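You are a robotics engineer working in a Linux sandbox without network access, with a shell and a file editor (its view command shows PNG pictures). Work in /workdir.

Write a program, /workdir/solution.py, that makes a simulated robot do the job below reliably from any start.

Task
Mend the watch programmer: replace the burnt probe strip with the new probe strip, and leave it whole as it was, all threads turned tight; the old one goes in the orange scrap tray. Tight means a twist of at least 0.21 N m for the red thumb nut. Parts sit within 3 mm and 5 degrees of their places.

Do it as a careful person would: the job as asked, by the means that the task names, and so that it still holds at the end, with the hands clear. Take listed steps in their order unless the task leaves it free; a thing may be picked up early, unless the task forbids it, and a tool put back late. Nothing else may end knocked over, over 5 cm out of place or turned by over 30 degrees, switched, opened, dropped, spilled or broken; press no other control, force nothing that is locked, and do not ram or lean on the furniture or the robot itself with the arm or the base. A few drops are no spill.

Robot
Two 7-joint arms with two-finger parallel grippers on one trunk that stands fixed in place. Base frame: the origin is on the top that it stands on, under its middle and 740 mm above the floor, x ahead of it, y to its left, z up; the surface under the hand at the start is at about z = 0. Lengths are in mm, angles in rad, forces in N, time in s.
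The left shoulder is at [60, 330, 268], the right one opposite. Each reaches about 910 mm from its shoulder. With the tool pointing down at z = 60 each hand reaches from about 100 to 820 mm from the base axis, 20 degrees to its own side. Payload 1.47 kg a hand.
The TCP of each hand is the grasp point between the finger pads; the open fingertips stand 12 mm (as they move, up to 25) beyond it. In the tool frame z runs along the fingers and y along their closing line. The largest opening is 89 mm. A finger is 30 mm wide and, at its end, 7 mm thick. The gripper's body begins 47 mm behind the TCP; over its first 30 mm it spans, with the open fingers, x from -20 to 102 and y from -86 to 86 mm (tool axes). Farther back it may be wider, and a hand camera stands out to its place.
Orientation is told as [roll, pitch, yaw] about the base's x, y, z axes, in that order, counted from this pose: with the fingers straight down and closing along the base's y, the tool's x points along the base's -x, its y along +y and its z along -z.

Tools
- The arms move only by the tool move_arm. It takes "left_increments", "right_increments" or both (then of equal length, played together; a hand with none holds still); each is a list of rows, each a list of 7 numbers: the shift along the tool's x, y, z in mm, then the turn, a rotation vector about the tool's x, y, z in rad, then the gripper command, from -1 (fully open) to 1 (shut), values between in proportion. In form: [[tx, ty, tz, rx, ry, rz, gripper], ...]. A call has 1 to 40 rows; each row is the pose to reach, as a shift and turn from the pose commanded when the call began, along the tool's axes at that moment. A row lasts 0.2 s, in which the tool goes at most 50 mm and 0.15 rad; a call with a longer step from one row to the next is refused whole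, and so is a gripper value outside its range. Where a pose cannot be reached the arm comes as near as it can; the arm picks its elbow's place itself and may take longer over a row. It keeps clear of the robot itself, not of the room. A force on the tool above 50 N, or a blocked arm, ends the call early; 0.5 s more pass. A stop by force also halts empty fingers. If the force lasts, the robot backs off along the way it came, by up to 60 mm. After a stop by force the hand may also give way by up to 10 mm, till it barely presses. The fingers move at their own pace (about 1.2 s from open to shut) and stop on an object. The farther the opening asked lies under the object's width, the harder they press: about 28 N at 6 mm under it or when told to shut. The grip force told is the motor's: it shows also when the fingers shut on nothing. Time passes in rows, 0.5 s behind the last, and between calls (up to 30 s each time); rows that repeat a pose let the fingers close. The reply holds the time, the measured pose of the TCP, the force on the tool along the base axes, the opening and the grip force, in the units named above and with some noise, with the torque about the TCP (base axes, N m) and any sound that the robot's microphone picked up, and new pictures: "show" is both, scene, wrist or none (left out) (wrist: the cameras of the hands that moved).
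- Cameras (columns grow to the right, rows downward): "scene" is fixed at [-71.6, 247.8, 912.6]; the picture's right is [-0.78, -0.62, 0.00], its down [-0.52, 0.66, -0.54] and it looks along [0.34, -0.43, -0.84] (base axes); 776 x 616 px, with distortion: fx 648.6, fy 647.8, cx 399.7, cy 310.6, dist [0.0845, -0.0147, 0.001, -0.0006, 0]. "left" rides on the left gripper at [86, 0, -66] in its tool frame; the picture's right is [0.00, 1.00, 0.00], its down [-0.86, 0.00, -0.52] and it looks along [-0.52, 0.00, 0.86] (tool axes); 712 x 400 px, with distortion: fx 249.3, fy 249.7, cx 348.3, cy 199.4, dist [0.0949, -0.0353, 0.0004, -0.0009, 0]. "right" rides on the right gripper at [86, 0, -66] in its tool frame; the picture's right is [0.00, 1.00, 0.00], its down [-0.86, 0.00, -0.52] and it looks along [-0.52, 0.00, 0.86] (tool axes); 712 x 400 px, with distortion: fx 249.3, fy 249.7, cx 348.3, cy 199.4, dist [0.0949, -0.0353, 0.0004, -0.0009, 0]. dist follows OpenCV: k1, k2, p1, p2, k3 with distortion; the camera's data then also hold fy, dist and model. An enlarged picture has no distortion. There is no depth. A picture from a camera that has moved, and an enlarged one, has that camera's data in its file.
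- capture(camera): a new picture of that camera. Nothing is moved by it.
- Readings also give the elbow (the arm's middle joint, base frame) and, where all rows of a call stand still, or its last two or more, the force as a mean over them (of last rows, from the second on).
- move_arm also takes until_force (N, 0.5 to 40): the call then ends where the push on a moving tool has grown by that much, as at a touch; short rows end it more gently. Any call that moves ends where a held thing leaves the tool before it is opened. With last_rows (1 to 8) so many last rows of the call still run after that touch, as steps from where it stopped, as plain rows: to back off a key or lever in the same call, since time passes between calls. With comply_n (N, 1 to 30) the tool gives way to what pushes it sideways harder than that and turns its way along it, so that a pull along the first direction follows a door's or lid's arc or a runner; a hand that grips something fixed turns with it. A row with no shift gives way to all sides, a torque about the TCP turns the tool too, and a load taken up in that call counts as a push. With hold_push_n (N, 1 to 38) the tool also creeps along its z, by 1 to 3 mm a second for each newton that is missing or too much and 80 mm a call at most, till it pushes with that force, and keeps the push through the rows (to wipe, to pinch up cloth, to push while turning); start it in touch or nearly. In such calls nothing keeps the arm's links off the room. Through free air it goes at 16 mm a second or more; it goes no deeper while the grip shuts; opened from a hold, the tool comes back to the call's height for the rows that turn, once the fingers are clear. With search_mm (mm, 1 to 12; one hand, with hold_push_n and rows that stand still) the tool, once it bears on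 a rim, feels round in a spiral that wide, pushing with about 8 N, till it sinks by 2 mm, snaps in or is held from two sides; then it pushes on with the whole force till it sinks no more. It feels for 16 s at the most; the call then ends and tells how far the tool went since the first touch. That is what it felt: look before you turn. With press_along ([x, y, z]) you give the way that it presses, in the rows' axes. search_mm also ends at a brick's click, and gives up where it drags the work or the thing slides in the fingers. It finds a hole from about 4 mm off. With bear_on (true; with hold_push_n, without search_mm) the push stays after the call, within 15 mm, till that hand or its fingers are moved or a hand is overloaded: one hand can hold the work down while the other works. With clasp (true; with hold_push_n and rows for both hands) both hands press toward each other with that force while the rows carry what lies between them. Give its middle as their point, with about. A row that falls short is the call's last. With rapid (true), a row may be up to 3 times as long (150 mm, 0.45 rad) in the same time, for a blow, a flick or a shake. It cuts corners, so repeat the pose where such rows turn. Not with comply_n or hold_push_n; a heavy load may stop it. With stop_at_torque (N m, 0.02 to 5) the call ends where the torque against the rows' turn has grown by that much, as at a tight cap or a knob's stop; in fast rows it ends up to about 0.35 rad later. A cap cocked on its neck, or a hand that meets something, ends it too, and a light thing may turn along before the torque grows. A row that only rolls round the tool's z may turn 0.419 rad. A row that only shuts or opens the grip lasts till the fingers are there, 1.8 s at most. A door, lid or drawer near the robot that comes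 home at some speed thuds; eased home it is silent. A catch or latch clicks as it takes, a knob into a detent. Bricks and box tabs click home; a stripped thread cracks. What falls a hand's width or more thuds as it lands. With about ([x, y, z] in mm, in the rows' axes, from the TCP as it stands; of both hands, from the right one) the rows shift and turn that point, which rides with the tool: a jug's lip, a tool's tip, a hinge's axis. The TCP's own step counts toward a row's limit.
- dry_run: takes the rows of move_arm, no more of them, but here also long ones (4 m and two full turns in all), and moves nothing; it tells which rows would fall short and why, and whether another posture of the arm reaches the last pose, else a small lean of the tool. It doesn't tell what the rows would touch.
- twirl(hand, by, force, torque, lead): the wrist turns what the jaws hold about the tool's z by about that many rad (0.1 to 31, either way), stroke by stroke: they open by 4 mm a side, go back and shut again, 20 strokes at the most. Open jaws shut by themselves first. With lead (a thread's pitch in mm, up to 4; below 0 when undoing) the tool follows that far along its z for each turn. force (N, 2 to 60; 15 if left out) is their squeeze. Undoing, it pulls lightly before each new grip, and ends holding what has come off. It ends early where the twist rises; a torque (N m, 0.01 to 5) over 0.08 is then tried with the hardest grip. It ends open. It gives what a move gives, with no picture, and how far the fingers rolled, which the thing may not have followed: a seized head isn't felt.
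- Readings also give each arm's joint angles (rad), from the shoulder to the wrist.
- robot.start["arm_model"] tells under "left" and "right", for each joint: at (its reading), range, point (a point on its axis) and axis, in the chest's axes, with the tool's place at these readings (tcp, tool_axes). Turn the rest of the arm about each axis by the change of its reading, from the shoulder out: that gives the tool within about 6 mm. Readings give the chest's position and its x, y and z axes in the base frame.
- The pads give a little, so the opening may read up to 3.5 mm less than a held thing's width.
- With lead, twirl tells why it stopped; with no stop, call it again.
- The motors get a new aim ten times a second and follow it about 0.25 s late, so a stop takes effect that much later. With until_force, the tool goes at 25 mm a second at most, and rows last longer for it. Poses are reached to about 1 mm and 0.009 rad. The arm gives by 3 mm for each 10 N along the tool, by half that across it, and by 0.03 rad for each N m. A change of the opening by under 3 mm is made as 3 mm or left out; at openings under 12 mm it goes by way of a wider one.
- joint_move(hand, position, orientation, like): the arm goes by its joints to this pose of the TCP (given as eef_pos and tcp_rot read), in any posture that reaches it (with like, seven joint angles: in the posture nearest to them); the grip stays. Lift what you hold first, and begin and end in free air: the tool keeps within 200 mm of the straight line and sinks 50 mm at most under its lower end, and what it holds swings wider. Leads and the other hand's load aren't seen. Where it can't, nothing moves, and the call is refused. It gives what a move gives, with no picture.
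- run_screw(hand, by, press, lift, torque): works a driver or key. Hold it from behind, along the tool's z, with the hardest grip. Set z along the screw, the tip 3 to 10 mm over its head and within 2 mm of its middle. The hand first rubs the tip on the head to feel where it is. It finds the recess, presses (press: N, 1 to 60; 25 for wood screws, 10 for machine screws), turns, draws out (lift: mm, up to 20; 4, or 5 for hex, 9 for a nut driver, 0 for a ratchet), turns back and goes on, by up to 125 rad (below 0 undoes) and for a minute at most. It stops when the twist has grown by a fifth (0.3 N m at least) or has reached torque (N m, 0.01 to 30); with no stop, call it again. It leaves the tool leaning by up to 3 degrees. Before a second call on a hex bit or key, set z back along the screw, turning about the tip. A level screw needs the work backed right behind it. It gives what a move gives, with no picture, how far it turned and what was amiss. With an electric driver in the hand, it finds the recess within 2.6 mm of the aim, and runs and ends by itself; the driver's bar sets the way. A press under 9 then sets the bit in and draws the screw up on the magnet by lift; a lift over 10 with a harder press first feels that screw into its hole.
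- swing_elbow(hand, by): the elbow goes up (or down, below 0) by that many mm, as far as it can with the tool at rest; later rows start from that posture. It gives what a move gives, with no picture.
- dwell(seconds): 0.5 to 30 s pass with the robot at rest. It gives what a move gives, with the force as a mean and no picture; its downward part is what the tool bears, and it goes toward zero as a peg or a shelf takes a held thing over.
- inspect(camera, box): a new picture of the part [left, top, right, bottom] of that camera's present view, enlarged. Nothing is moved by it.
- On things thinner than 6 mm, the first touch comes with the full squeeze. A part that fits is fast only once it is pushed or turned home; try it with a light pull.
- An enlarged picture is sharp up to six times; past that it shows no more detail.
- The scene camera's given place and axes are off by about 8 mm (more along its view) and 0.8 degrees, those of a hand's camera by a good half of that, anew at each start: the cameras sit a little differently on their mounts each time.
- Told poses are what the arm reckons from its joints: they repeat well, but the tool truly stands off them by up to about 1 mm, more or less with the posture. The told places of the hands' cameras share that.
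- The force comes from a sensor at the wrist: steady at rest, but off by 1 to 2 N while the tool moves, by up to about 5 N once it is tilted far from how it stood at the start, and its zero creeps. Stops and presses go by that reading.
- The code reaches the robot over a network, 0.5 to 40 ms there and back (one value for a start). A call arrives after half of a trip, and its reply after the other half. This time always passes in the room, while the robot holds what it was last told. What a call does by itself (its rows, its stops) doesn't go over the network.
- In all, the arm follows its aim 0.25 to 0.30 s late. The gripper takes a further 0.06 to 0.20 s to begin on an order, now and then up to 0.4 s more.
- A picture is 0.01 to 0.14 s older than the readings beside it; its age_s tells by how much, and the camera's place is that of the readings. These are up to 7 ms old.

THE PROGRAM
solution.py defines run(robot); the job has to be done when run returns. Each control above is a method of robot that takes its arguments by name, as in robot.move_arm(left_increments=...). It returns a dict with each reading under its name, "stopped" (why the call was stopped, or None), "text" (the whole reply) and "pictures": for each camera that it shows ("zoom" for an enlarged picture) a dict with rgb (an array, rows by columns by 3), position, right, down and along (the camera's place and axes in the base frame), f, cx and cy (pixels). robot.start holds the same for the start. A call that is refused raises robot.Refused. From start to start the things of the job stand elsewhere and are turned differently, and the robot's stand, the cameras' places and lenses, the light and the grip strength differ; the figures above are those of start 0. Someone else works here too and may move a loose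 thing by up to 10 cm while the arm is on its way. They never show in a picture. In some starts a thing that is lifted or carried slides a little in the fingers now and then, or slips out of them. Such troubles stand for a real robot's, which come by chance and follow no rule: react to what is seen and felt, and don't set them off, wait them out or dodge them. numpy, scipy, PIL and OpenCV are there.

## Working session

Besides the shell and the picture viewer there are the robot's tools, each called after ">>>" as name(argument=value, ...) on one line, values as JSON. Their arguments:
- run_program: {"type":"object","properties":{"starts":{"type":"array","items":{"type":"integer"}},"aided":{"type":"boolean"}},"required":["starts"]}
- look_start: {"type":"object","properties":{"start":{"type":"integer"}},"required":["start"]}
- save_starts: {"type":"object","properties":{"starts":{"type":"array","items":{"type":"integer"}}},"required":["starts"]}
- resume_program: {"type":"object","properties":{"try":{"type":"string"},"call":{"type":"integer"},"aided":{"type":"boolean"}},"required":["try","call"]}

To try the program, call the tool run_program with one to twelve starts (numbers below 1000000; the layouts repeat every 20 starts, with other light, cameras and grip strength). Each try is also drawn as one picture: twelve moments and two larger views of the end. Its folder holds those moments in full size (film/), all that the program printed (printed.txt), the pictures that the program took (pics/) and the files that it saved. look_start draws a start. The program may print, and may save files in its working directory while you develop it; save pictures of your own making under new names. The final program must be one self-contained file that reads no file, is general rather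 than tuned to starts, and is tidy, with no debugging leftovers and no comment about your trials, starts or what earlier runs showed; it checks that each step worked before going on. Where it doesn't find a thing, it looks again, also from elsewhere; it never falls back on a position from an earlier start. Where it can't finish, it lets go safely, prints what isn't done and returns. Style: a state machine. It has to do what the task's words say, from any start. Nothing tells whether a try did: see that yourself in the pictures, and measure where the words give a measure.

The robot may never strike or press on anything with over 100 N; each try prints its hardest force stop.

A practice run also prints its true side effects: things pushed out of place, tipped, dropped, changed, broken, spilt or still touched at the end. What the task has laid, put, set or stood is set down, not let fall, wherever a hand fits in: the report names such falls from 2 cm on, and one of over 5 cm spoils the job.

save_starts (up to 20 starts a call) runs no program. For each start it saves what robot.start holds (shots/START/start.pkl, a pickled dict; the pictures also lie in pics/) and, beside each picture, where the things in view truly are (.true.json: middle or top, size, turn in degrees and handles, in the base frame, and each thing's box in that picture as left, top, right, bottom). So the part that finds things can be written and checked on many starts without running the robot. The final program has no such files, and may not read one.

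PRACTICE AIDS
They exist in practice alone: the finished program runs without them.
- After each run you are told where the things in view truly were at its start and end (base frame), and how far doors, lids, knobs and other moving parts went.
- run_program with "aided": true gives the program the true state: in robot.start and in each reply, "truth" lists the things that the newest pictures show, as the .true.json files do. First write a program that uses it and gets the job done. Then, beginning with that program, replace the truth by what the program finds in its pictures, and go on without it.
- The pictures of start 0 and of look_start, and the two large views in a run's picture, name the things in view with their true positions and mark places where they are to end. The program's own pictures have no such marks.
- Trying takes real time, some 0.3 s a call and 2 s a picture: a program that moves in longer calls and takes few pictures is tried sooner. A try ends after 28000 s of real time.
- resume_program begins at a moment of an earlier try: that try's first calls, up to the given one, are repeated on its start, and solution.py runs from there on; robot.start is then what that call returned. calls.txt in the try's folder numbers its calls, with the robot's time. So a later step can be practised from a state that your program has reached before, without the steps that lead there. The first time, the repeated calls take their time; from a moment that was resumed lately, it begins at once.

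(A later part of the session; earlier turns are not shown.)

```bash
cd /workdir && cat src/30_shapes* src/40_colours* src/45_parts*
```

```text
# ---------------------------------------------------------------- what the things look like

STUD_X, STUD_TOP = 115.0, 100.0
NESTS_X = (-75.0, -25.0, 25.0, 75.0)
DISPLAY = (27.5, 33.2, 5)    # length, width, radius of the corners
LEAFLET_WIDTH, LEAFLET_SLOPE, LEAFLET_LEAN = 420.0, 306.0, np.radians(60)


def rounded(length, width, radius, x, z):
    """Points on the corners of a rounded rectangle."""
    angles = np.concatenate([np.radians(np.linspace(1, 89, 5) + 90 * quarter) for quarter in range(4)])
    ring = np.column_stack([np.cos(angles), np.sin(angles)])
    ring = radius * ring + np.sign(ring) * (length / 2 - radius, width / 2 - radius)
    return np.column_stack([ring[:, 0] + x, ring[:, 1], np.full(len(ring), z)])


def base_shape():
    shape = Shape().block(277.6, 108, 0, 35, foot_edges=False)
    for x in NESTS_X:
        shape.circle(x, -43.8, 35.6, 2.5, count=8)
    for end in (-1, 1):
        shape.circle(end * STUD_X, 0, 47, 9, count=16).circle(end * STUD_X, 0, STUD_TOP - 0.3, 2.95)
        shape.solid((end * STUD_X - 4, -4, 47), (end * STUD_X + 4, 4, STUD_TOP - 0.3))
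        for side in (-1, 1):
            shape.line((end * 98.8, side * 5.6, 40), (end * 98.8, side * 18.7, 40), UP)
            shape.line((end * 85.7, side * 18.7, 40), (end * 98.8, side * 18.7, 40), UP)
    return shape


def strip_shape(probes=True):
    shape = Shape().block(188.6, 30, 0, 11.6)
    for x in NESTS_X if probes else ():
        shape.loop(rounded(13, 5, 1, x, 14.3)[[0, 4, 5, 9, 10, 14, 15, 19]])
    return shape


def module_shape(sides=True):
    """A watch module shows the outline of its display."""
    shape = Shape().loop(rounded(*DISPLAY, 0, 11)).solid((-15, -18, 0), (15, 18, 10))
    for side in (-1, 1) if sides else ():
        shape.line((-10, side * DISPLAY[1] / 2, 11), (10, side * DISPLAY[1] / 2, 11), UP, spacing=2.5)
        shape.line((side * DISPLAY[0] / 2, -12, 11), (side * DISPLAY[0] / 2, 12, 11), UP)
    return shape


def drilled(length, width, foot, top, radius, underneath):
    """A block with holes for the studs, and round things of the radius underneath at the nests."""
    shape = Shape().block(length, width, foot, top)
    for x in (-STUD_X, STUD_X):
        shape.circle(x, 0, top, radius, count=16).circle(x, 0, foot, radius, count=16, face=-UP)
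    for x in NESTS_X:
        shape.circle(x, 0, 0, underneath, count=16, face=-UP)
    return shape


def plate_shape(modules=True):
    shape = drilled(256, 54, 0, 8, 4.8, 6.5)
    for x in NESTS_X:
        if modules:
            shape.add(module_shape(sides=False), x, 8)
            continue
        shape.circle(x, 0, 8, 6.5, count=8)
        for end, side in itertools.product((-1, 1), repeat=2):
            shape.line((x + end * 19, side * 9, 12), (x + end * 19, side * 24, 12), UP)
    return shape


def bar_shape():
    return drilled(255.6, 23.6, 6.8, 18, 5.25, 8)


def nut_shape(lobes=True):
    shape = Shape().circle(0, 0, 19, 4.3, count=16).solid((-14, -14, 7), (14, 14, 19))
    if not lobes:
        return shape
    angles = np.arange(56) * 2 * np.pi / 56
    radii = 13.5 + 1.63 * np.cos(7 * angles)
    return shape.loop(np.column_stack([radii * np.cos(angles), radii * np.sin(angles), np.full(56, 19)]))


def tray_shape():
    shape = Shape().loop(rounded(259, 118, 25, 0, 33))
    for side in (-1, 1):
        shape.line((-105, side * 59, 33), (105, side * 59, 33), UP)
        shape.line((side * 129.5, -35, 33), (side * 129.5, 35, 33), UP)
    return shape


def leaflet_shape():
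    face = spin(x=LEAFLET_LEAN)
    corners = np.array([(-0.5, 0, 0), (0.5, 0, 0), (0.5, 1, 0), (-0.5, 1, 0)])
    ring = apply(face, corners * (LEAFLET_WIDTH, LEAFLET_SLOPE, 0))
    shape = Shape()
    for start, end in zip(ring, np.roll(ring, -1, 0)):
        shape.line(start, end, face[:3, 2])
    return shape


def whole_shape():
    shape = base_shape().add(plate_shape(), z=47).add(bar_shape(), z=66)
    return shape.add(nut_shape(lobes=False), -STUD_X, 84).add(nut_shape(lobes=False), STUD_X, 84)


# ---------------------------------------------------------------- finding things by their colour

TABLE_BROWN = np.array([112.0, 93.0, 78.0], np.float32)


def ramp(value, low, high):
    return np.clip((value - low) / (high - low), 0, 1)


def table_colour(view):
    """The commonest colour of the table in front of the robot."""
    points = np.stack(np.meshgrid(np.arange(100, 460, 8.0), np.arange(-420, 420, 8.0), [0.0]), -1).reshape(-1, 3)
    colours = view.sample(view.smooth, view.project(points[view.sees(points)])[None])[0]
    logs = np.log(colours[colours[:, 0] > colours[:, 2]] + 5)
    logs = logs[::len(logs) // 400 + 1]
    tones = np.column_stack([0.25 * logs[:, 1], logs[:, 0] - logs[:, 1], logs[:, 1] - logs[:, 2]])
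    near = np.linalg.norm(tones[:, None] - tones, axis=2) < 0.07
    return np.exp(np.median(logs[near[near.sum(1).argmax()]], 0)) - 5


def balanced(view):
    """The picture's channels as if the table had its usual brown."""
    return np.moveaxis((view.smooth + 3) * (TABLE_BROWN + 3) / (view.camera.table + 3), 2, 0)


def red(view):
    r, g, b = balanced(view)
    return ramp((r - np.maximum(g, b)) / r, 0.25, 0.4) * ramp((g - b) / r, 0.2, 0.13) * ramp(r, 40, 70)


def dark_red(view):
    """Red, in the shade too."""
    r, g, b = balanced(view)
    return ramp((r - np.maximum(g, b)) / r, 0.22, 0.36) * ramp((g - b) / r, 0.22, 0.15)


def brass(view):
    r, g, b = balanced(view)
    return ramp((g - b) / r, 0.2, 0.32) * ramp(g / r, 0.52, 0.6)


def orange(view):
    r, g, b = balanced(view)
    return ramp((r - b) / r, 0.42, 0.55) * ramp((g - b) / r, 0.12, 0.19) * ramp(r, 60, 100)


def green(view):
    r, g, b = balanced(view)
    return ramp((g - np.maximum(r, b)) / g, 0.0, 0.12) * ramp(g, 20, 35)


def blue(view):
    r, g, b = balanced(view)
    return ramp((b - r) / b, 0.25, 0.36) * ramp((b - g) / b, 0.14, 0.22) * ramp(b, 25, 45)


def black(view):
    """Black within a blue rim."""
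    rim = blue(view)
    return ramp(balanced(view)[1], 62, 45) * (1 - rim) * ramp(ndimage.gaussian_filter(rim, 9), 0.02, 0.06)


def blue_or_black(view):
    return blue(view) + black(view)


def brown(view):
    r, g, b = np.log(balanced(view) / (TABLE_BROWN[:, None, None] + 3))
    return ramp(np.hypot(r - g, g - b), 0.11, 0.06) * ramp(np.abs(g + 0.1), 0.7, 0.5)


def pale(view):
    r, g, b = balanced(view)
    washed_out = ramp(view.smooth.min(2), 240, 250)
    return np.maximum(ramp(g, 105, 135) * ramp(b / r, 0.72, 0.8), washed_out)


def slate(view):
    r, g, b = balanced(view)
    return ramp((b - r) / b, 0.16, 0.22) * ramp((b - r) / b, 0.5, 0.42) * ramp((b - g) / b, 0.0, 0.05)


def backdrop(view):
    """The colours of the table, the tray and the programmer's base."""
    return np.max([brown(view), orange(view), slate(view)], 0)


def not_brown(view):
    return 1 - brown(view)


class Chart:
    """A level grid over a part of the table, which pictures are laid onto."""

    def __init__(self, low=(0, -840), high=(800, 620), cell=4.0):
        self.low, self.cell = np.array(low, float), cell
        self.points = np.stack(np.meshgrid(*(np.arange(a, b, cell) for a, b in zip(low, high)), [0.0],
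                                           indexing="ij"), -1)[:, :, 0]

    @classmethod
    def around(cls, pose, reach, cell=3.0):
        return cls(pose[:2, 3] - reach, pose[:2, 3] + reach, cell)

    def paint(self, view, colour, level, blinds=()):
        """How much of the colour each cell has; NaN where the view doesn't see it."""
        points = self.points + level * UP
        amount = view.sample(colour(view).astype(np.float32), view.project(points))
        return np.where(view.sees(points, blinds), amount, np.nan)

    def at(self, image, points):
        cells = np.rint((points[..., :2] - self.low) / self.cell).astype(int)
        inside = np.all((cells >= 0) & (cells < image.shape[:2]), -1)
        cells[~inside] = 0
        values = image[cells[..., 0], cells[..., 1]]
        values[~inside] = 0
        return values

    def best(self, image, patches, rims, yaws):
        """The pose where the image is full in the patches and empty in the rims: boxes (x, y, length, width)."""
        reach = max(np.hypot(abs(x) + length / 2, abs(y) + width / 2) for x, y, length, width in rims)
        steps = np.arange(-int(reach / self.cell), int(reach / self.cell) + 1) * self.cell
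        grid = np.stack(np.meshgrid(steps, steps, [0.0], indexing="ij"), -1)[:, :, 0]
        found = []
        for yaw in yaws:
            local = apply(spin(z=-yaw), grid)
            inner, outer = (np.max([ramp(length / 2 - np.abs(local[..., 0] - x), -self.cell / 2, self.cell / 2)
                                    * ramp(width / 2 - np.abs(local[..., 1] - y), -self.cell / 2, self.cell / 2)
                                    for x, y, length, width in boxes], 0) for boxes in (patches, rims))
            outer = outer * (1 - inner)
            scores = cv2.filter2D(image.astype(np.float32), -1, inner / inner.sum() - outer / outer.sum(),
                                  borderType=cv2.BORDER_REPLICATE)
            cell = np.unravel_index(scores.argmax(), scores.shape)
            found.append((float(scores[cell]), flat(*self.points[cell], yaw)))
        return max(found, key=lambda pair: pair[0])


@dataclass
class Blot:
    """A thing from afar: patches of one colour, each of this size, at these places along it."""

    colour: object
    top: float
    length: float
    width: float
    places: tuple = (0.0,)

    def find(self, views, chart, foot=0.0, blinds=()):
        """The best match in any of the views: a score up to 1, and the pose."""
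        patches = [(x, 0, self.length, self.width) for x in self.places]
        rims = [(x, 0, self.length + 28, self.width + 28) for x in self.places]
        is_round = np.ptp(self.places) + self.length == self.width
        yaws = np.linspace(0, np.pi, 1 if is_round else 48, endpoint=False)
        images = [np.nan_to_num(chart.paint(view, self.colour, foot + self.top, blinds), nan=0.2) for view in views]
        score, pose = max((chart.best(image, patches, rims, yaws) for image in images), key=lambda pair: pair[0])
        return score, at_height(pose, foot)


NUT_PAIR = Blot(red, 100, 26, 26, (-STUD_X, STUD_X))
TRAY_BLOT = Blot(orange, 28, 256, 116)


def fit_tray(guess, views, reach):
    """The tray's pose within reach of the guess by its rim, and the share of that which fits."""
    shape = tray_shape()
    guess = vote(shape, guess, views, (reach, reach, 0, 0, 0, 0.08), pitch=3)
    return refine(shape, guess, views, (5, 5, 1, 0, 0, 0.05), (3, 2, 1.5, 1))


def find_tray(views, chart):
    """The tray, first by its colour, then by its rim: a score and the pose."""
    score, spot = TRAY_BLOT.find(views, chart)
    pose, share = fit_tray(spot, views, reach=24)
    return score, levelled(pose if share > 0.35 else spot, 0)


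def find_leaflet(views, device):
    """The leaflet behind the device, first by its foot edge, then by its outline: a score and the pose."""
    chart = Chart.around(device @ shift(y=200), 520, cell=5.0)
    images = np.array([chart.paint(view, lambda v: pale(v) - brown(v), 0) for view in views])
    image = np.nansum(images, 0) / np.maximum(np.isfinite(images).sum(0), 1)
    image[apply(inverse(device), chart.points)[..., 1] < 0] = 0
    score, pose = chart.best(image / 2, [(0, 15, LEAFLET_WIDTH, 30)], [(0, 5, LEAFLET_WIDTH + 120, 50)],
                             heading(device) + np.linspace(-0.5, 0.5, 41))
    return score, vote(leaflet_shape(), pose, views, (16, 16, 0, 0, 0, 0.05), pitch=4)


# ---------------------------------------------------------------- the parts

GOOD_FIT, FAIR_FIT = 0.6, 0.52    # shares of a part's edges that have to show


def prism(length, width, radius, *levels):
    return np.vstack([rounded(length, width, radius, 0, z) for z in levels])


@dataclass
class Sketch:
    """A small part in two colours. Its layers are convex solids, each with how much it shows of both."""

    colours: tuple
    middle: float        # the height of its body's middle
    turns: tuple         # about its own axis, that make it look different
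    from_above: list
    from_below: list

    def draw(self, view, pose, half):
        """Where it shows each colour, in a patch about its middle."""
        corner = view.project(apply(pose, self.middle * UP)) - half
        patch = np.zeros((2 * half + 1, 2 * half + 1, 2), np.uint8)
        for solid, shows in self.from_above if (inverse(pose) @ view.pose)[2, 3] > 0 else self.from_below:
            outline = cv2.convexHull(np.rint(16 * (view.project(apply(pose, solid)) - corner)).astype(np.int32))
            cv2.fillConvexPoly(patch, outline, shows, cv2.LINE_8, 4)
        return np.moveaxis(patch, 2, 0).astype(np.float32)


KNOB, HUB, CASE = prism(27.6, 27.6, 13.8, 6.5, 19), prism(16, 16, 8, 0, 6.5), prism(33, 39, 8, 1, 10)
NUT_SKETCH = Sketch((dark_red, brass), 13.0, (0,), [(KNOB, (2, 0)), (prism(8, 8, 4, 19), (0, 0))],
                    [(KNOB, (2, 0)), (HUB, (0, 0)), (prism(16, 16, 8, 0), (0, 3)), (prism(7, 7, 3.5, 0), (0, 0))])
MODULE_SKETCH = Sketch((blue_or_black, black), 5.5, np.arange(4) * np.pi / 4,
                       [(CASE, (1, 0)), (prism(*DISPLAY, 11), (1, 1))], [(CASE, (1, 0))])


@dataclass(eq=False)
class Kind:
    """What a kind of part looks like and how it is held."""

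    shape: Shape
    blot: Blot
    size: tuple          # length, width, height
    grip_height: float   # of the TCP above its foot
    grip_places: tuple   # of the TCP along it, toward the camera; the best one first
    symmetry: int        # how many ways round it fits
    entry: float         # how far above its seat it meets the studs or the brackets
    sketch: Sketch = None

    @property
    def is_small(self):
        return self.size[0] < WIDE_OPEN

    @property
    def squeeze(self):
        """The opening for a full grip; not narrower, so that empty fingers catch nothing else."""
        return self.size[1] - 8

    def is_between(self, opening):
        """Whether fingers that have shut to this opening have the part."""
        return -4 < opening - self.size[1] < 2.5

    @property
    def box(self):
        length, width, height = self.size
        return np.array([-length / 2, -width / 2, 0]), np.array([length / 2, width / 2, height])

    @property
    def ends(self):
        return np.array([(end * (self.size[0] / 2 - 15), 0, 0) for end in (-1, 1)])

    @property
    def underside(self):
        length, width, _ = self.size
        return np.array([(x, y, 0) for x in np.linspace(-length / 2, length / 2, int(length / 20) + 2)
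                         for y in (-width / 2, 0, width / 2)])

    def places_round(self, best):
        """All places along it where the fingers can take it, the nearest to the best one first."""
        return sorted((x for x in range(-100, 101, 20) if abs(x) < self.size[0] / 2 - 20), key=lambda x: abs(x - best))

    def breadth(self, lean):
        """What the fingers have to span when the part has tipped over by lean."""
        return self.size[2 if lean % np.pi and not self.is_small else 1]

    def lie(self, lean):
        """The pose of a part that has tipped over by lean, in its stance: a frame in the middle of its lowest side.

        A small part tips about the stance's y, a long one about its length.
        """
        length, width, height = self.size
        if not self.is_small:
            return shift(z=(width if lean % np.pi else height) / 2) @ spin(x=lean) @ shift(z=-height / 2)
        middle, sine, cosine = self.sketch.middle, np.sin(lean), np.cos(lean)
        rise = max((length / 2 - 1) * sine + (height - middle) * abs(cosine), 8 * sine + middle * cosine)
        return shift(z=rise) @ spin(y=lean) @ shift(z=-middle)


NUT = Kind(nut_shape(), Blot(red, 16, 26, 26), (30, 30, 19), 28.0, (0,), 7, 16.0, NUT_SKETCH)
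MODULE = Kind(module_shape(), Blot(blue_or_black, 8, 33, 39), (33, 39, 11), 27.5, (0,), 2, 4.0, MODULE_SKETCH)
BAR = Kind(bar_shape(), Blot(not_brown, 14, 256, 26), (256, 24, 18), 30.0, (0, 12, -12), 1, 27.2)
PLATE = Kind(plate_shape(), Blot(not_brown, 8, 256, 54), (256, 54, 19), 22.5, (0, 8, -8), 1, 53.0)
BARE_PLATE = replace(PLATE, shape=plate_shape(modules=False), size=(256, 54, 12))
STRIP = Kind(strip_shape(), Blot(green, 10, 190, 30), (190, 30, 20), 26.0, (0, 15, 30, 45, 60, -20, -40, -60), 2, 5.0)
BURNT_STRIP = replace(STRIP, shape=strip_shape(probes=False))


class Place(enum.Enum):
    SEAT = "in its seat"
    TABLE = "on the table"
    TRAY = "in the scrap tray"


@dataclass(eq=False)
class Part:
    name: str
    kind: Kind
    seat: np.ndarray         # in the frame of its carrier, or else of the programmer
    place: Place = None      # None while it is in none of them
    carrier: "Part" = None
    pose: np.ndarray = None  # its stance, if it has tipped over; None while it rides on its carrier
    lean: float = 0.0        # how far it has tipped over
    twist: float = 0.0       # what a nut has been turned up to

    @property
    def opening(self):
        return self.kind.breadth(self.lean) + 22

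    @property
    def needs_turning_over(self):
        return self.lean and not self.kind.is_small and self.kind is not BURNT_STRIP


@dataclass
class Step:
    part: Part
    place: Place
    twist: float = 0.0       # to turn a seated nut up to
    slack: float = 0.0       # the angle to turn it back by after that

    @property
    def done(self):
        return self.part.place is self.place and self.part.twist >= self.twist

    def __str__(self):
        return f"{self.part.name} " + (f"turned up to {self.twist} N m" if self.twist else self.place.value)


def fit(kind, guess, views, spans, freedom):
    """The pose of a part near the guess by its edges, and the share of them that fits."""
    phases = np.linspace(-1, 1, 6, endpoint=False) * np.pi / 7 if kind is NUT else [0]
    fits = [refine(kind.shape, vote(kind.shape, guess @ spin(z=phase), views, spans), views, freedom)
            for phase in phases]
    return max(fits, key=lambda pair: pair[1])


def calibrate(views, guess, camera):
    """Find a camera's error from its views of the whole programmer. Gives that one's pose and the share that fits."""
    shape = whole_shape()
    seeds = []
    for view in views:
        rough = vote(shape, guess, [view], (27, 27, 21, 0, 0, 0.05), pitch=3)
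        rough = vote(shape, rough, [view], (6, 6, 6, 0, 0, 0.025))
        seeds.append(refine(shape, rough, [view], (5, 5, 5, 0.015, 0.015, 0.02)))
    best = max(share for _, share in seeds)
    good = [k for k, (_, share) in enumerate(seeds) if share >= 0.85 * best]
    pose, _ = refine(shape, guess, [views[k] for k in good], (20, 20, 0, 0, 0, 0.05), (1, 1, 0.6), camera,
                     [seeds[k][0] for k in good])
    return refine(shape, pose, views, (3, 3, 0, 0, 0, 0.02), (1.5, 1, 0.6, 0.4, 0.4), camera)
```

```bash
cd /workdir && cat src/47_seek* src/50_arm* src/55_wrench*
```

```text
# ---------------------------------------------------------------- finding a part that has fallen

class Volume:
    """The space above a piece of the table, as a chart on many levels, but for what known boxes fill.

    clutter holds the boxes whose edges may be taken for those of the part.
    """

    CELL, RISE = 2.0, 4.0

    def __init__(self, centre, views, known, clutter, reach=230):
        self.chart = Chart.around(centre, reach, self.CELL)
        self.levels = np.arange(4, 140, self.RISE)
        self.views, self.known, self.clutter = views, known, grown(clutter, 4)
        self.open = [self.is_open(self.chart.points + level * UP) for level in self.levels]

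    def is_open(self, points):
        return ~is_within(points, grown(self.known, 3))

    def agreed(self, picture_of, measure=lambda chart: chart, masks=()):
        """The mean over the views of a measure on their charts. It is strongest on the level that a thing is on."""
        looks = [(view, picture_of(view).astype(np.float32), view.clear(masks)) for view in self.views]
        layers = []
        for level, is_open in zip(self.levels, self.open):
            total = count = np.float32(0)
            for view, picture, clear in looks:
                pixels = view.project(self.chart.points + level * UP)
                seen = view.sample(clear, pixels) > 0.99
                total, count = total + measure(view.sample(picture, pixels)) * seen, count + seen
            layers.append(total * is_open / np.maximum(count, 2))
        return np.dstack(layers)

    def is_strange(self, points):
        """Whether there is something at these points that is neither a known thing nor what lies under them."""
        looks = [view.sample(backdrop(view).astype(np.float32), view.project(points)[None])[0, view.sees(points)]
                 for view in self.views]
        return is_within(points, self.known).mean() < 0.25 and (np.concatenate(looks) < 0.5).sum() > 0.8 * len(points)

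    def bars(self, edges, length, width):
        """The best places for two parallel edges so long and so far apart: poses midway between them."""
        piece, stride, pad = 32, 8, 14
        steps = np.arange(len(edges)) * self.CELL - len(edges) * self.CELL / 2
        grid = np.stack(np.meshgrid(steps, steps, [0.0], indexing="ij"), -1)[:, :, 0]
        middles = np.arange(piece - length, length - piece + 8, 2 * piece) / 2
        half, found = round(width / 2 / self.CELL), []
        for yaw in np.arange(0, np.pi, 0.03):
            turned = flat(*self.chart.points.mean((0, 1)), yaw)
            along = -(self.chart.at(edges, apply(turned, grid)) * np.exp(-2j * yaw).astype(edges.dtype)).real
            pieces = ndimage.uniform_filter1d(along, int(piece / self.CELL), axis=0)[::int(stride / self.CELL)]
            left, right = np.roll(pieces, half, 1), np.roll(pieces, -half, 1)
            pairs = np.pad(np.minimum(left, right) + (left + right) / 2, ((pad, pad), (0, 0), (pad, pad)))
            for slope in np.linspace(-0.45, 0.45, 19):
                direction = np.cos(slope) / stride, np.sin(slope) / self.RISE
                starts = pad + np.rint(np.outer(middles, direction)).astype(int)
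                scores = sum(pairs[i:i + len(pieces), :, k:k + len(self.levels)] for i, k in starts)
                i, j, k = np.unravel_index(scores.argmax(), scores.shape)
                middle = shift(steps[0] + i * stride, steps[j], self.levels[k])
                found.append((scores[i, j, k], turned @ middle @ spin(y=-slope)))
        return distinct(pose for _, pose in sorted(found, key=lambda pair: -pair[0])[:200])


DEBUG = False
def distinct(poses):
    """Those of these poses of a long thing that don't lie along an earlier one."""
    kept = []
    for pose in poses:
        if all(np.abs(apply(inverse(other) @ pose, [(-60, 0, 0), (60, 0, 0)])[:, 1:]).max() > 8 for other in kept):
            kept.append(pose)
    return kept


def edge_field(chart):
    """A chart's steps in colour as complex numbers: up to 1 in size, at twice the angle of their direction."""
    gx, gy = np.gradient(chart, axis=(0, 1))
    doubled = ((gx + 1j * gy) ** 2).sum(2)
    return ndimage.gaussian_filter(doubled / (np.abs(doubled) + 60), 0.7).astype(np.complex64)


def seek_long(kind, volume, hint):
    """The ways that a long part may lie in the volume: the evidence for each, its stance and its lean."""
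    views, (low, high) = volume.views, kind.shape.solids[0]
    _, width, thickness = high - low
    fields = [volume.agreed(lambda view: view.smooth, edge_field, masks) for masks in (volume.clutter, ())]
    guesses = [(hint, 0)]
    for view in views:
        view.blinds += grown(volume.known, -2)
    for leans, across, deep in (((0, np.pi), width, thickness), ((-np.pi / 2, np.pi / 2), thickness, width)):
        faces = distinct(face for edges in fields for face in volume.bars(edges, kind.size[0], across)[:3])
        for face, lean in itertools.product(faces, leans):
            pose = face @ shift(z=-deep / 2) @ spin(x=lean) @ shift(*-(low + high) / 2)
            pose = vote(kind.shape, pose, views, (24, 3, 4.5, 0, 0.03, 0.02))
            guesses.append((vote(kind.shape, pose, views, (3, 3, 4.5, 0.5, 0, 0)), lean))
    spine = (low + high) / 2 + np.outer(np.linspace(-0.48, 0.48, 25), (kind.size[0], 0, 0))
    for guess, lean in guesses:
        pose, share = fit(kind, guess, views, (3, 3, 3, 0, 0, 0), (4, 3, 3, 0.1, 0.03, 0.03))
        scans = [scan for view in views if (scan := Scan(view, kind.shape, pose, 1.2)).count]
        points = sum(scan.count for scan in scans)
        if DEBUG: print("     ", round(share, 2), points, volume.is_strange(apply(pose, spine)), lean, apply(pose, (0, 0, kind.size[2] / 2)).round(), round(tilt(pose), 2))
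        if share > FAIR_FIT and points > 120 and volume.is_strange(apply(pose, spine)):
            marks = sum((scan.fits(*scan.match(0.4))[~scan.lengthwise] - 0.35).sum() for scan in scans)
            yield 200 * (share - 0.4) + marks, pose @ inverse(kind.lie(lean)), lean


def seek_small(kind, volume):
    """How a small part lies where the volume has most of its colour: the evidence, its stance and its lean."""
    sketch, half = kind.sketch, 32
    amount = ndimage.gaussian_filter(volume.agreed(kind.blot.colour), 9 / np.array([volume.CELL] * 2 + [volume.RISE]))
    amount /= 1 + np.linalg.norm(volume.chart.points - volume.chart.points.mean((0, 1)), axis=2)[..., None] / 300
    i, j, k = np.unravel_index(amount.argmax(), amount.shape)
    spot = volume.chart.points[i, j] + volume.levels[k] * UP
    places = spot + 1.5 * (np.indices((25, 25, 17)).reshape(3, -1).T - (12, 12, 10))
    places, looks, found = places[volume.is_open(places)], [], []
    for view in volume.views:
        middle, clear = view.project(spot), view.clear()
        if 0 < view.sample(clear, middle[None, None]).item():
            pictures = [(2 * colour(view).astype(np.float32) - 1) * clear for colour in sketch.colours]
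            patches = [cv2.getRectSubPix(picture, (4 * half + 1,) * 2, middle.tolist()) for picture in pictures]
            pixel_area = (np.linalg.norm(view.pose[:3, 3] - spot) / view.focal[0]) ** 2
            looks.append((view, patches, (view.project(places) - middle + half)[None], pixel_area))
    if len(looks) < 2 or not len(places):
        return
    for lean, own in itertools.product(np.linspace(0, np.pi, 17), sketch.turns):
        for yaw in np.linspace(0, 2 * np.pi, int(32 * np.sin(lean)) + 1, endpoint=False):
            pose, area = flat(*spot, yaw) @ spin(y=lean) @ spin(z=own) @ shift(z=-sketch.middle), 0
            for view, patches, pixels, pixel_area in looks:
                masks = sketch.draw(view, pose, half)
                matches = sum(cv2.matchTemplate(*pair, cv2.TM_CCORR) for pair in zip(patches, masks))
                area = area + view.sample(matches, pixels)[0] * pixel_area / len(looks)
            foot = places[area.argmax()] - apply(kind.lie(lean), sketch.middle * UP)
            found.append((area.max(), flat(*foot, yaw + own * np.cos(lean) * (np.sin(lean) < 0.5)), lean))
    area, stance, lean = max(found, key=lambda way: way[0])
    if DEBUG: print("     small", spot, round(area), stance[:3, 3], round(np.degrees(heading(stance))), round(lean, 2))
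    if area > 200 and lean < 2:    # glare and shade can make an upright part look tipped
        guess = stance @ shift(*apply(kind.lie(lean), sketch.middle * UP) - sketch.middle * UP)
        spans, freedom = (4.5, 4.5, 7.5, 0, 0, 0.4 * (kind is MODULE)), (3, 3, 3, 0.1, 0.1, 0.1)
        pose, share = max((fit(kind, guess @ spin(z=own), volume.views, spans, freedom) for own in sketch.turns),
                          key=lambda pair: pair[1])
        if DEBUG: print("     share", share)
        if share > GOOD_FIT:
            yield area, pose, 0
            return
    if area > 500:
        yield area, stance, lean * (lean > 0.5)


# ---------------------------------------------------------------- arms

SHOULDER, UPPER_ARM, FOREARM = 268.0, 297.0, 351.0
WRIST, WRIST_OFFSET = 250.0, 76.0    # behind the TCP, and aside from the tool's axis


def line(start, end, step=45.0, angle=0.14):
    """Poses from start to end, evenly spaced."""
    way = inverse(start) @ end
    six = np.r_[way[:3, 3], rotvec(way[:3, :3])]
    count = int(np.ceil(max(np.linalg.norm(six[:3]) / step, np.linalg.norm(six[3:]) / angle, 1e-6)))
    return [start @ nudge(six * (k + 1) / count) for k in range(count)]


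def finger_length(opening):
    """How far the fingertips stand beyond the TCP."""
    return np.interp(opening, (30, 40, 55, 70, 89), (25, 24.2, 21.7, 18.5, 12))


class Arm:
    """One arm with its gripper and camera. pose is where it is, aim where it was told to be."""

    ROWS = 40
    GIVE = 0.35     # mm for each N along the tool

    def __init__(self, robot, side):
        model = robot.start["arm_model"][side]
        self.robot, self.side = robot, side
        self.base = np.add(model["point"][0], robot.start["chest position"])[:2]
        self.mirror = np.sign(model["axis"][0][2])
        self.camera = Camera()
        self.opening = WIDE_OPEN
        self.beyond = []    # poses that it fell short of
        self.read(robot.start)
        self.aim = self.pose
        first = View(robot.start["pictures"][side], self.camera)
        self.mount = inverse(self.pose) @ first.told

    def read(self, reply):
        def reading(name):
            return np.array(reply[f"{self.side}_{name}"], float)

        self.pose = frame(reading("eef_pos"), Rotation.from_euler("xyz", reading("tcp_rot")).as_matrix() @ TOOL_AT_ZERO)
        self.force = reading("mean force" if f"{self.side}_mean force" in reply else "wrist_force")
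        self.torque = reading("ft_torque")
        self.width = float(reading("grip_width"))
        self.is_wound_up = abs(reading("joint angles")[2]) > 1.5

    def bearing(self, poses):
        """The direction from the arm's base to these poses."""
        return np.arctan2(poses[..., 1, 3] - self.base[1], poses[..., 0, 3] - self.base[0])

    def roll(self, poses):
        """The turn of the last joint at these poses: zero with the camera facing away from the base."""
        return wrap(np.arctan2(poses[..., 1, 0], poses[..., 0, 0]) - self.bearing(poses))

    def elbow(self, poses):
        """These poses of the tool, moved to where the elbow is with them if it stands straight above the arm."""
        wrists = poses @ shift(z=-WRIST)
        out, up = np.linalg.norm(wrists[:, :2, 3] - self.base, axis=1) - WRIST_OFFSET, wrists[:, 2, 3] - SHOULDER
        span, bearing = np.hypot(out, up), self.bearing(wrists)
        cosine = (span ** 2 + UPPER_ARM ** 2 - FOREARM ** 2) / (2 * span * UPPER_ARM)
        rise = np.arctan2(up, out) + np.arccos(np.clip(cosine, -1, 1))
        upper_arms = np.column_stack([np.cos(rise) * np.cos(bearing), np.cos(rise) * np.sin(bearing), np.sin(rise)])
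        wrists[:, :3, 3] = np.r_[self.base, SHOULDER] + UPPER_ARM * upper_arms
        return wrists

    def rows(self, poses, openings):
        rows, last = [], np.zeros(3)
        for pose, opening in zip(poses, openings):
            way = inverse(self.aim) @ pose
            vector = rotvec(way[:3, :3])
            longer = vector * (1 - 2 * np.pi / max(np.linalg.norm(vector), 1e-9))
            last = min(vector, longer, key=lambda choice: np.linalg.norm(choice - last))
            rows.append(np.round([*way[:3, 3], *last, 1 - 2 * opening / WIDE_OPEN], 5).tolist())
        return {f"{self.side}_increments": rows}

    def follow(self, poses, openings=None, **stops):
        """Go through the poses, one a row. Tells whether one of the stops ended the move."""
        openings = openings or [self.opening] * len(poses)
        for first in range(0, len(poses), self.ROWS):
            batch = slice(first, first + self.ROWS)
            reply = self.robot.move_arm(**self.rows(poses[batch], openings[batch]), **stops)
            self.read(reply)
            self.aim, self.opening = poses[batch][-1], openings[batch][-1]
            stopped, short = reply["stopped"], "out of reach" in reply["text"]
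            if stopped or (short and np.abs(self.aim - self.pose).max() > 3):
                self.aim = self.pose
                if stopped and "left the tool" in stopped:
                    raise Slipped(f"it slipped out of the {self.side} hand")
                if stopped and stops:
                    return True
                self.beyond.append(poses[-1])
                raise OutOfReach(stopped or f"the {self.side} arm falls short")
        return False

    def venture(self, poses):
        """Go through the poses; where the arm falls short, come back the same way."""
        trail = [self.aim] + poses
        try:
            self.follow(poses)
        except OutOfReach:
            last = int(np.argmin([np.linalg.norm((pose - self.pose)[:3] * (150, 150, 150, 1)) for pose in trail]))
            self.follow(line(self.aim, trail[last]) + trail[last::-1])
            raise

    def glide(self, goal, step=45.0, rest=0, **stops):
        return self.follow(line(self.aim, goal, step) + [goal] * rest, **stops)

    def settle(self, goal):
        """Go to a pose in free air, and take out what the arm falls short of it."""
        self.glide(goal, step=20, rest=1)
        for _ in range(2):
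            miss = inverse(goal) @ self.pose
            if np.abs(miss[:2, 3]).max() < 0.35 and np.abs(rotvec(miss[:3, :3])).max() < 0.003:
                break
            self.aim = self.pose
            self.glide(goal, rest=1)

    def sink(self, level, step, force):
        """Go straight down to a level, past what only rubs, till something bears the tool up."""
        before = self.pose[2, 3]
        while before > level + 1 and self.glide(at_height(self.aim, level), step, until_force=force):
            if self.pose[2, 3] > before - 1:
                return
            before = self.pose[2, 3]

    def feel_in(self, push, reach):
        """Bear down and feel round in a spiral till the held thing sinks in."""
        if not self.follow([self.aim] * 3, hold_push_n=push, search_mm=reach):
            self.aim = raised(self.pose, -self.GIVE * push)

    def feel_play(self, start, reach):
        """Lean the held thing to four sides against what it sits in. Gives the pose in the middle of its play."""
        middle = start
        for way in (shift(x=reach), shift(y=reach)):
            ends = []
            for side in (way, inverse(way)):
                self.glide(middle @ side, step=reach, rest=1)
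                ends.append(inverse(middle) @ self.pose)
            middle = middle @ flat(*np.mean(ends, 0)[:2, 3], 0, np.mean([heading(end) for end in ends]))
        return middle

    def grip(self, opening):
        self.follow([self.aim], [opening])

    def jump(self, goal):
        """Go by the joints, into the posture with the elbow straight above the arm."""
        like = [self.mirror * self.bearing(goal), 0, 0, 2.0, 0, 1.2, -self.mirror * self.roll(goal)]
        orientation = Rotation.from_matrix(goal[:3, :3] @ TOOL_AT_ZERO).as_euler("xyz")
        reply = self.robot.joint_move(hand=self.side, position=goal[:3, 3].tolist(),
                                      orientation=orientation.tolist(), like=[float(angle) for angle in like])
        self.read(reply)
        self.aim = self.pose if reply["stopped"] else goal
        if reply["stopped"]:
            raise Setback(reply["stopped"])

    def try_out(self, poses):
        """Make sure, without moving, that the arm can go through these poses."""
        if "fall short" in self.robot.dry_run(**self.rows(poses, [self.opening] * len(poses)))["text"]:
            self.beyond.append(poses[-1])
            raise OutOfReach(f"the {self.side} arm would fall short")

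    def fingers(self):
        """The fingers as blinds for the hand's camera."""
        inner, tip = self.width / 2, finger_length(self.width) + 2
        boxes = [((-15, inner - 1, -60), (15, inner + 16, tip)), ((-13, inner + 10, -70), (13, inner + 32, tip - 42))]
        return [(pose, *box) for pose in (self.pose, self.pose @ spin(z=np.pi)) for box in boxes]

    def look(self):
        """A view from the hand's camera, with its place reckoned from the TCP's."""
        view = View(self.robot.capture(camera=self.side)["pictures"][self.side], self.camera, self.fingers())
        self.pose = frame(self.pose[:3, 3], view.told[:3, :3] @ self.mount[:3, :3].T)
        view.told = self.pose @ self.mount
        return view


# ---------------------------------------------------------------- threads

LEAD = 1.25 / (2 * np.pi)    # mm for each rad
THREAD_LENGTH = 7.4          # from where a nut catches down to its seat
STROKE = 2 * np.pi * 4 / 7   # a whole number of the nut's lobes
UNDO, DO_UP = 1, -1
SEATED = 0.12                # N m


class Wrench:
    """A hand that has a thumb nut on its stud. Turns count anticlockwise from above."""

    def __init__(self, arm, nut, seat_height, middle):
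        self.arm = arm
        self.axis = nut[:2, 3].copy()
        self.seat_height = seat_height
        self.rise = nut[2, 3] - seat_height
        self.middle = middle     # of the rolls that the strokes use

    def turn(self, angle, step=0.4, **stops):
        """Turn the nut along its thread. Tells whether one of the stops ended that."""
        arm, start = self.arm, self.arm.aim
        count = int(np.ceil(abs(angle) / step))
        spoke = start[:3, 3] - np.r_[self.axis, 0]
        stopped = arm.follow([frame(apply(flat(*self.axis, LEAD * part, part), spoke), start[:3, :3]) @ spin(z=-part)
                              for part in angle * np.arange(1, count + 1) / count], **stops)
        self.rise += LEAD * (arm.roll(arm.aim) - arm.roll(start))
        self.axis += 0.05 * np.clip(arm.force[:2], -15, 15)
        return stopped

    def regrip(self, sense):
        """Let go, roll back to where a stroke in this sense begins, and take hold again."""
        arm = self.arm
        centred = downward(*self.axis, self.seat_height + self.rise + NUT.grip_height, heading(arm.aim))
        angle = self.middle - sense * STROKE / 2 - arm.roll(centred)
        rolls = [centred @ spin(z=-part) for part in np.linspace(0, angle, int(abs(angle) / 0.4) + 2)]
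        poses = [arm.aim, *rolls, rolls[-1]]
        arm.follow(poses, [NUT.size[1] + 12] * (len(poses) - 1) + [NUT.squeeze])
        if not NUT.is_between(arm.width):
            raise Slipped("the nut is no longer between the fingers")

    def is_fast(self):
        """Pull lightly at the nut, to feel whether its thread holds it."""
        arm, rest, level = self.arm, self.arm.aim, self.arm.pose[2, 3]
        arm.follow([at_height(rest, level + 1.5)] + [at_height(rest, level + 3)] * 3)
        fast = arm.pose[2, 3] < level + 1.0
        arm.follow([rest])
        return fast

    def run_off(self):
        """Undo the nut till its thread no longer holds it."""
        self.turn(UNDO * 0.4, step=0.1)
        self.turn(UNDO * (STROKE - 0.4))
        while self.rise < THREAD_LENGTH or self.is_fast():
            if self.rise > 2 * THREAD_LENGTH:
                raise Setback("the nut doesn't come off its thread")
            self.regrip(UNDO)
            self.turn(UNDO * STROKE)

    def catch(self):
        """With the nut resting on the start of the thread, press lightly and turn till it holds."""
        arm = self.arm
        for push in (4, 7, 10):
            self.rise = THREAD_LENGTH
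            arm.follow([at_height(arm.aim, arm.pose[2, 3] - arm.GIVE * push)] * 2)
            if self.turn(DO_UP * STROKE, step=0.3, stop_at_torque=0.3):
                raise Setback("the nut binds on the start of its thread")
            if self.is_fast():
                return
            self.turn(UNDO * STROKE)
        raise Setback("the nut doesn't catch its thread")

    def run_on(self):
        """Run the nut down to just above its seat; any farther, a nut on its own would tip the bar up."""
        while self.rise > LEAD * STROKE + 0.2:
            self.regrip(DO_UP)
            self.turn(DO_UP * STROKE)

    def seat(self):
        """Run the nut down till it bears."""
        for _ in range(5):
            if self.turn(DO_UP * STROKE, step=0.1, stop_at_torque=SEATED):
                return
            self.regrip(DO_UP)
        raise Setback("the nut doesn't come to bear")

    def tighten(self, twist):
        """Turn on in small steps till the wrist steadily reads this twist. Gives what it reads."""
        readings = [0.0, 0.0]
        self.regrip(DO_UP)
        for _ in range(int(STROKE / 0.05)):
            self.turn(DO_UP * 0.05)
            readings.append(self.arm.torque[2])
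            if np.median(readings[-3:]) >= twist:
                break
        return float(np.median(readings[-3:]))
```

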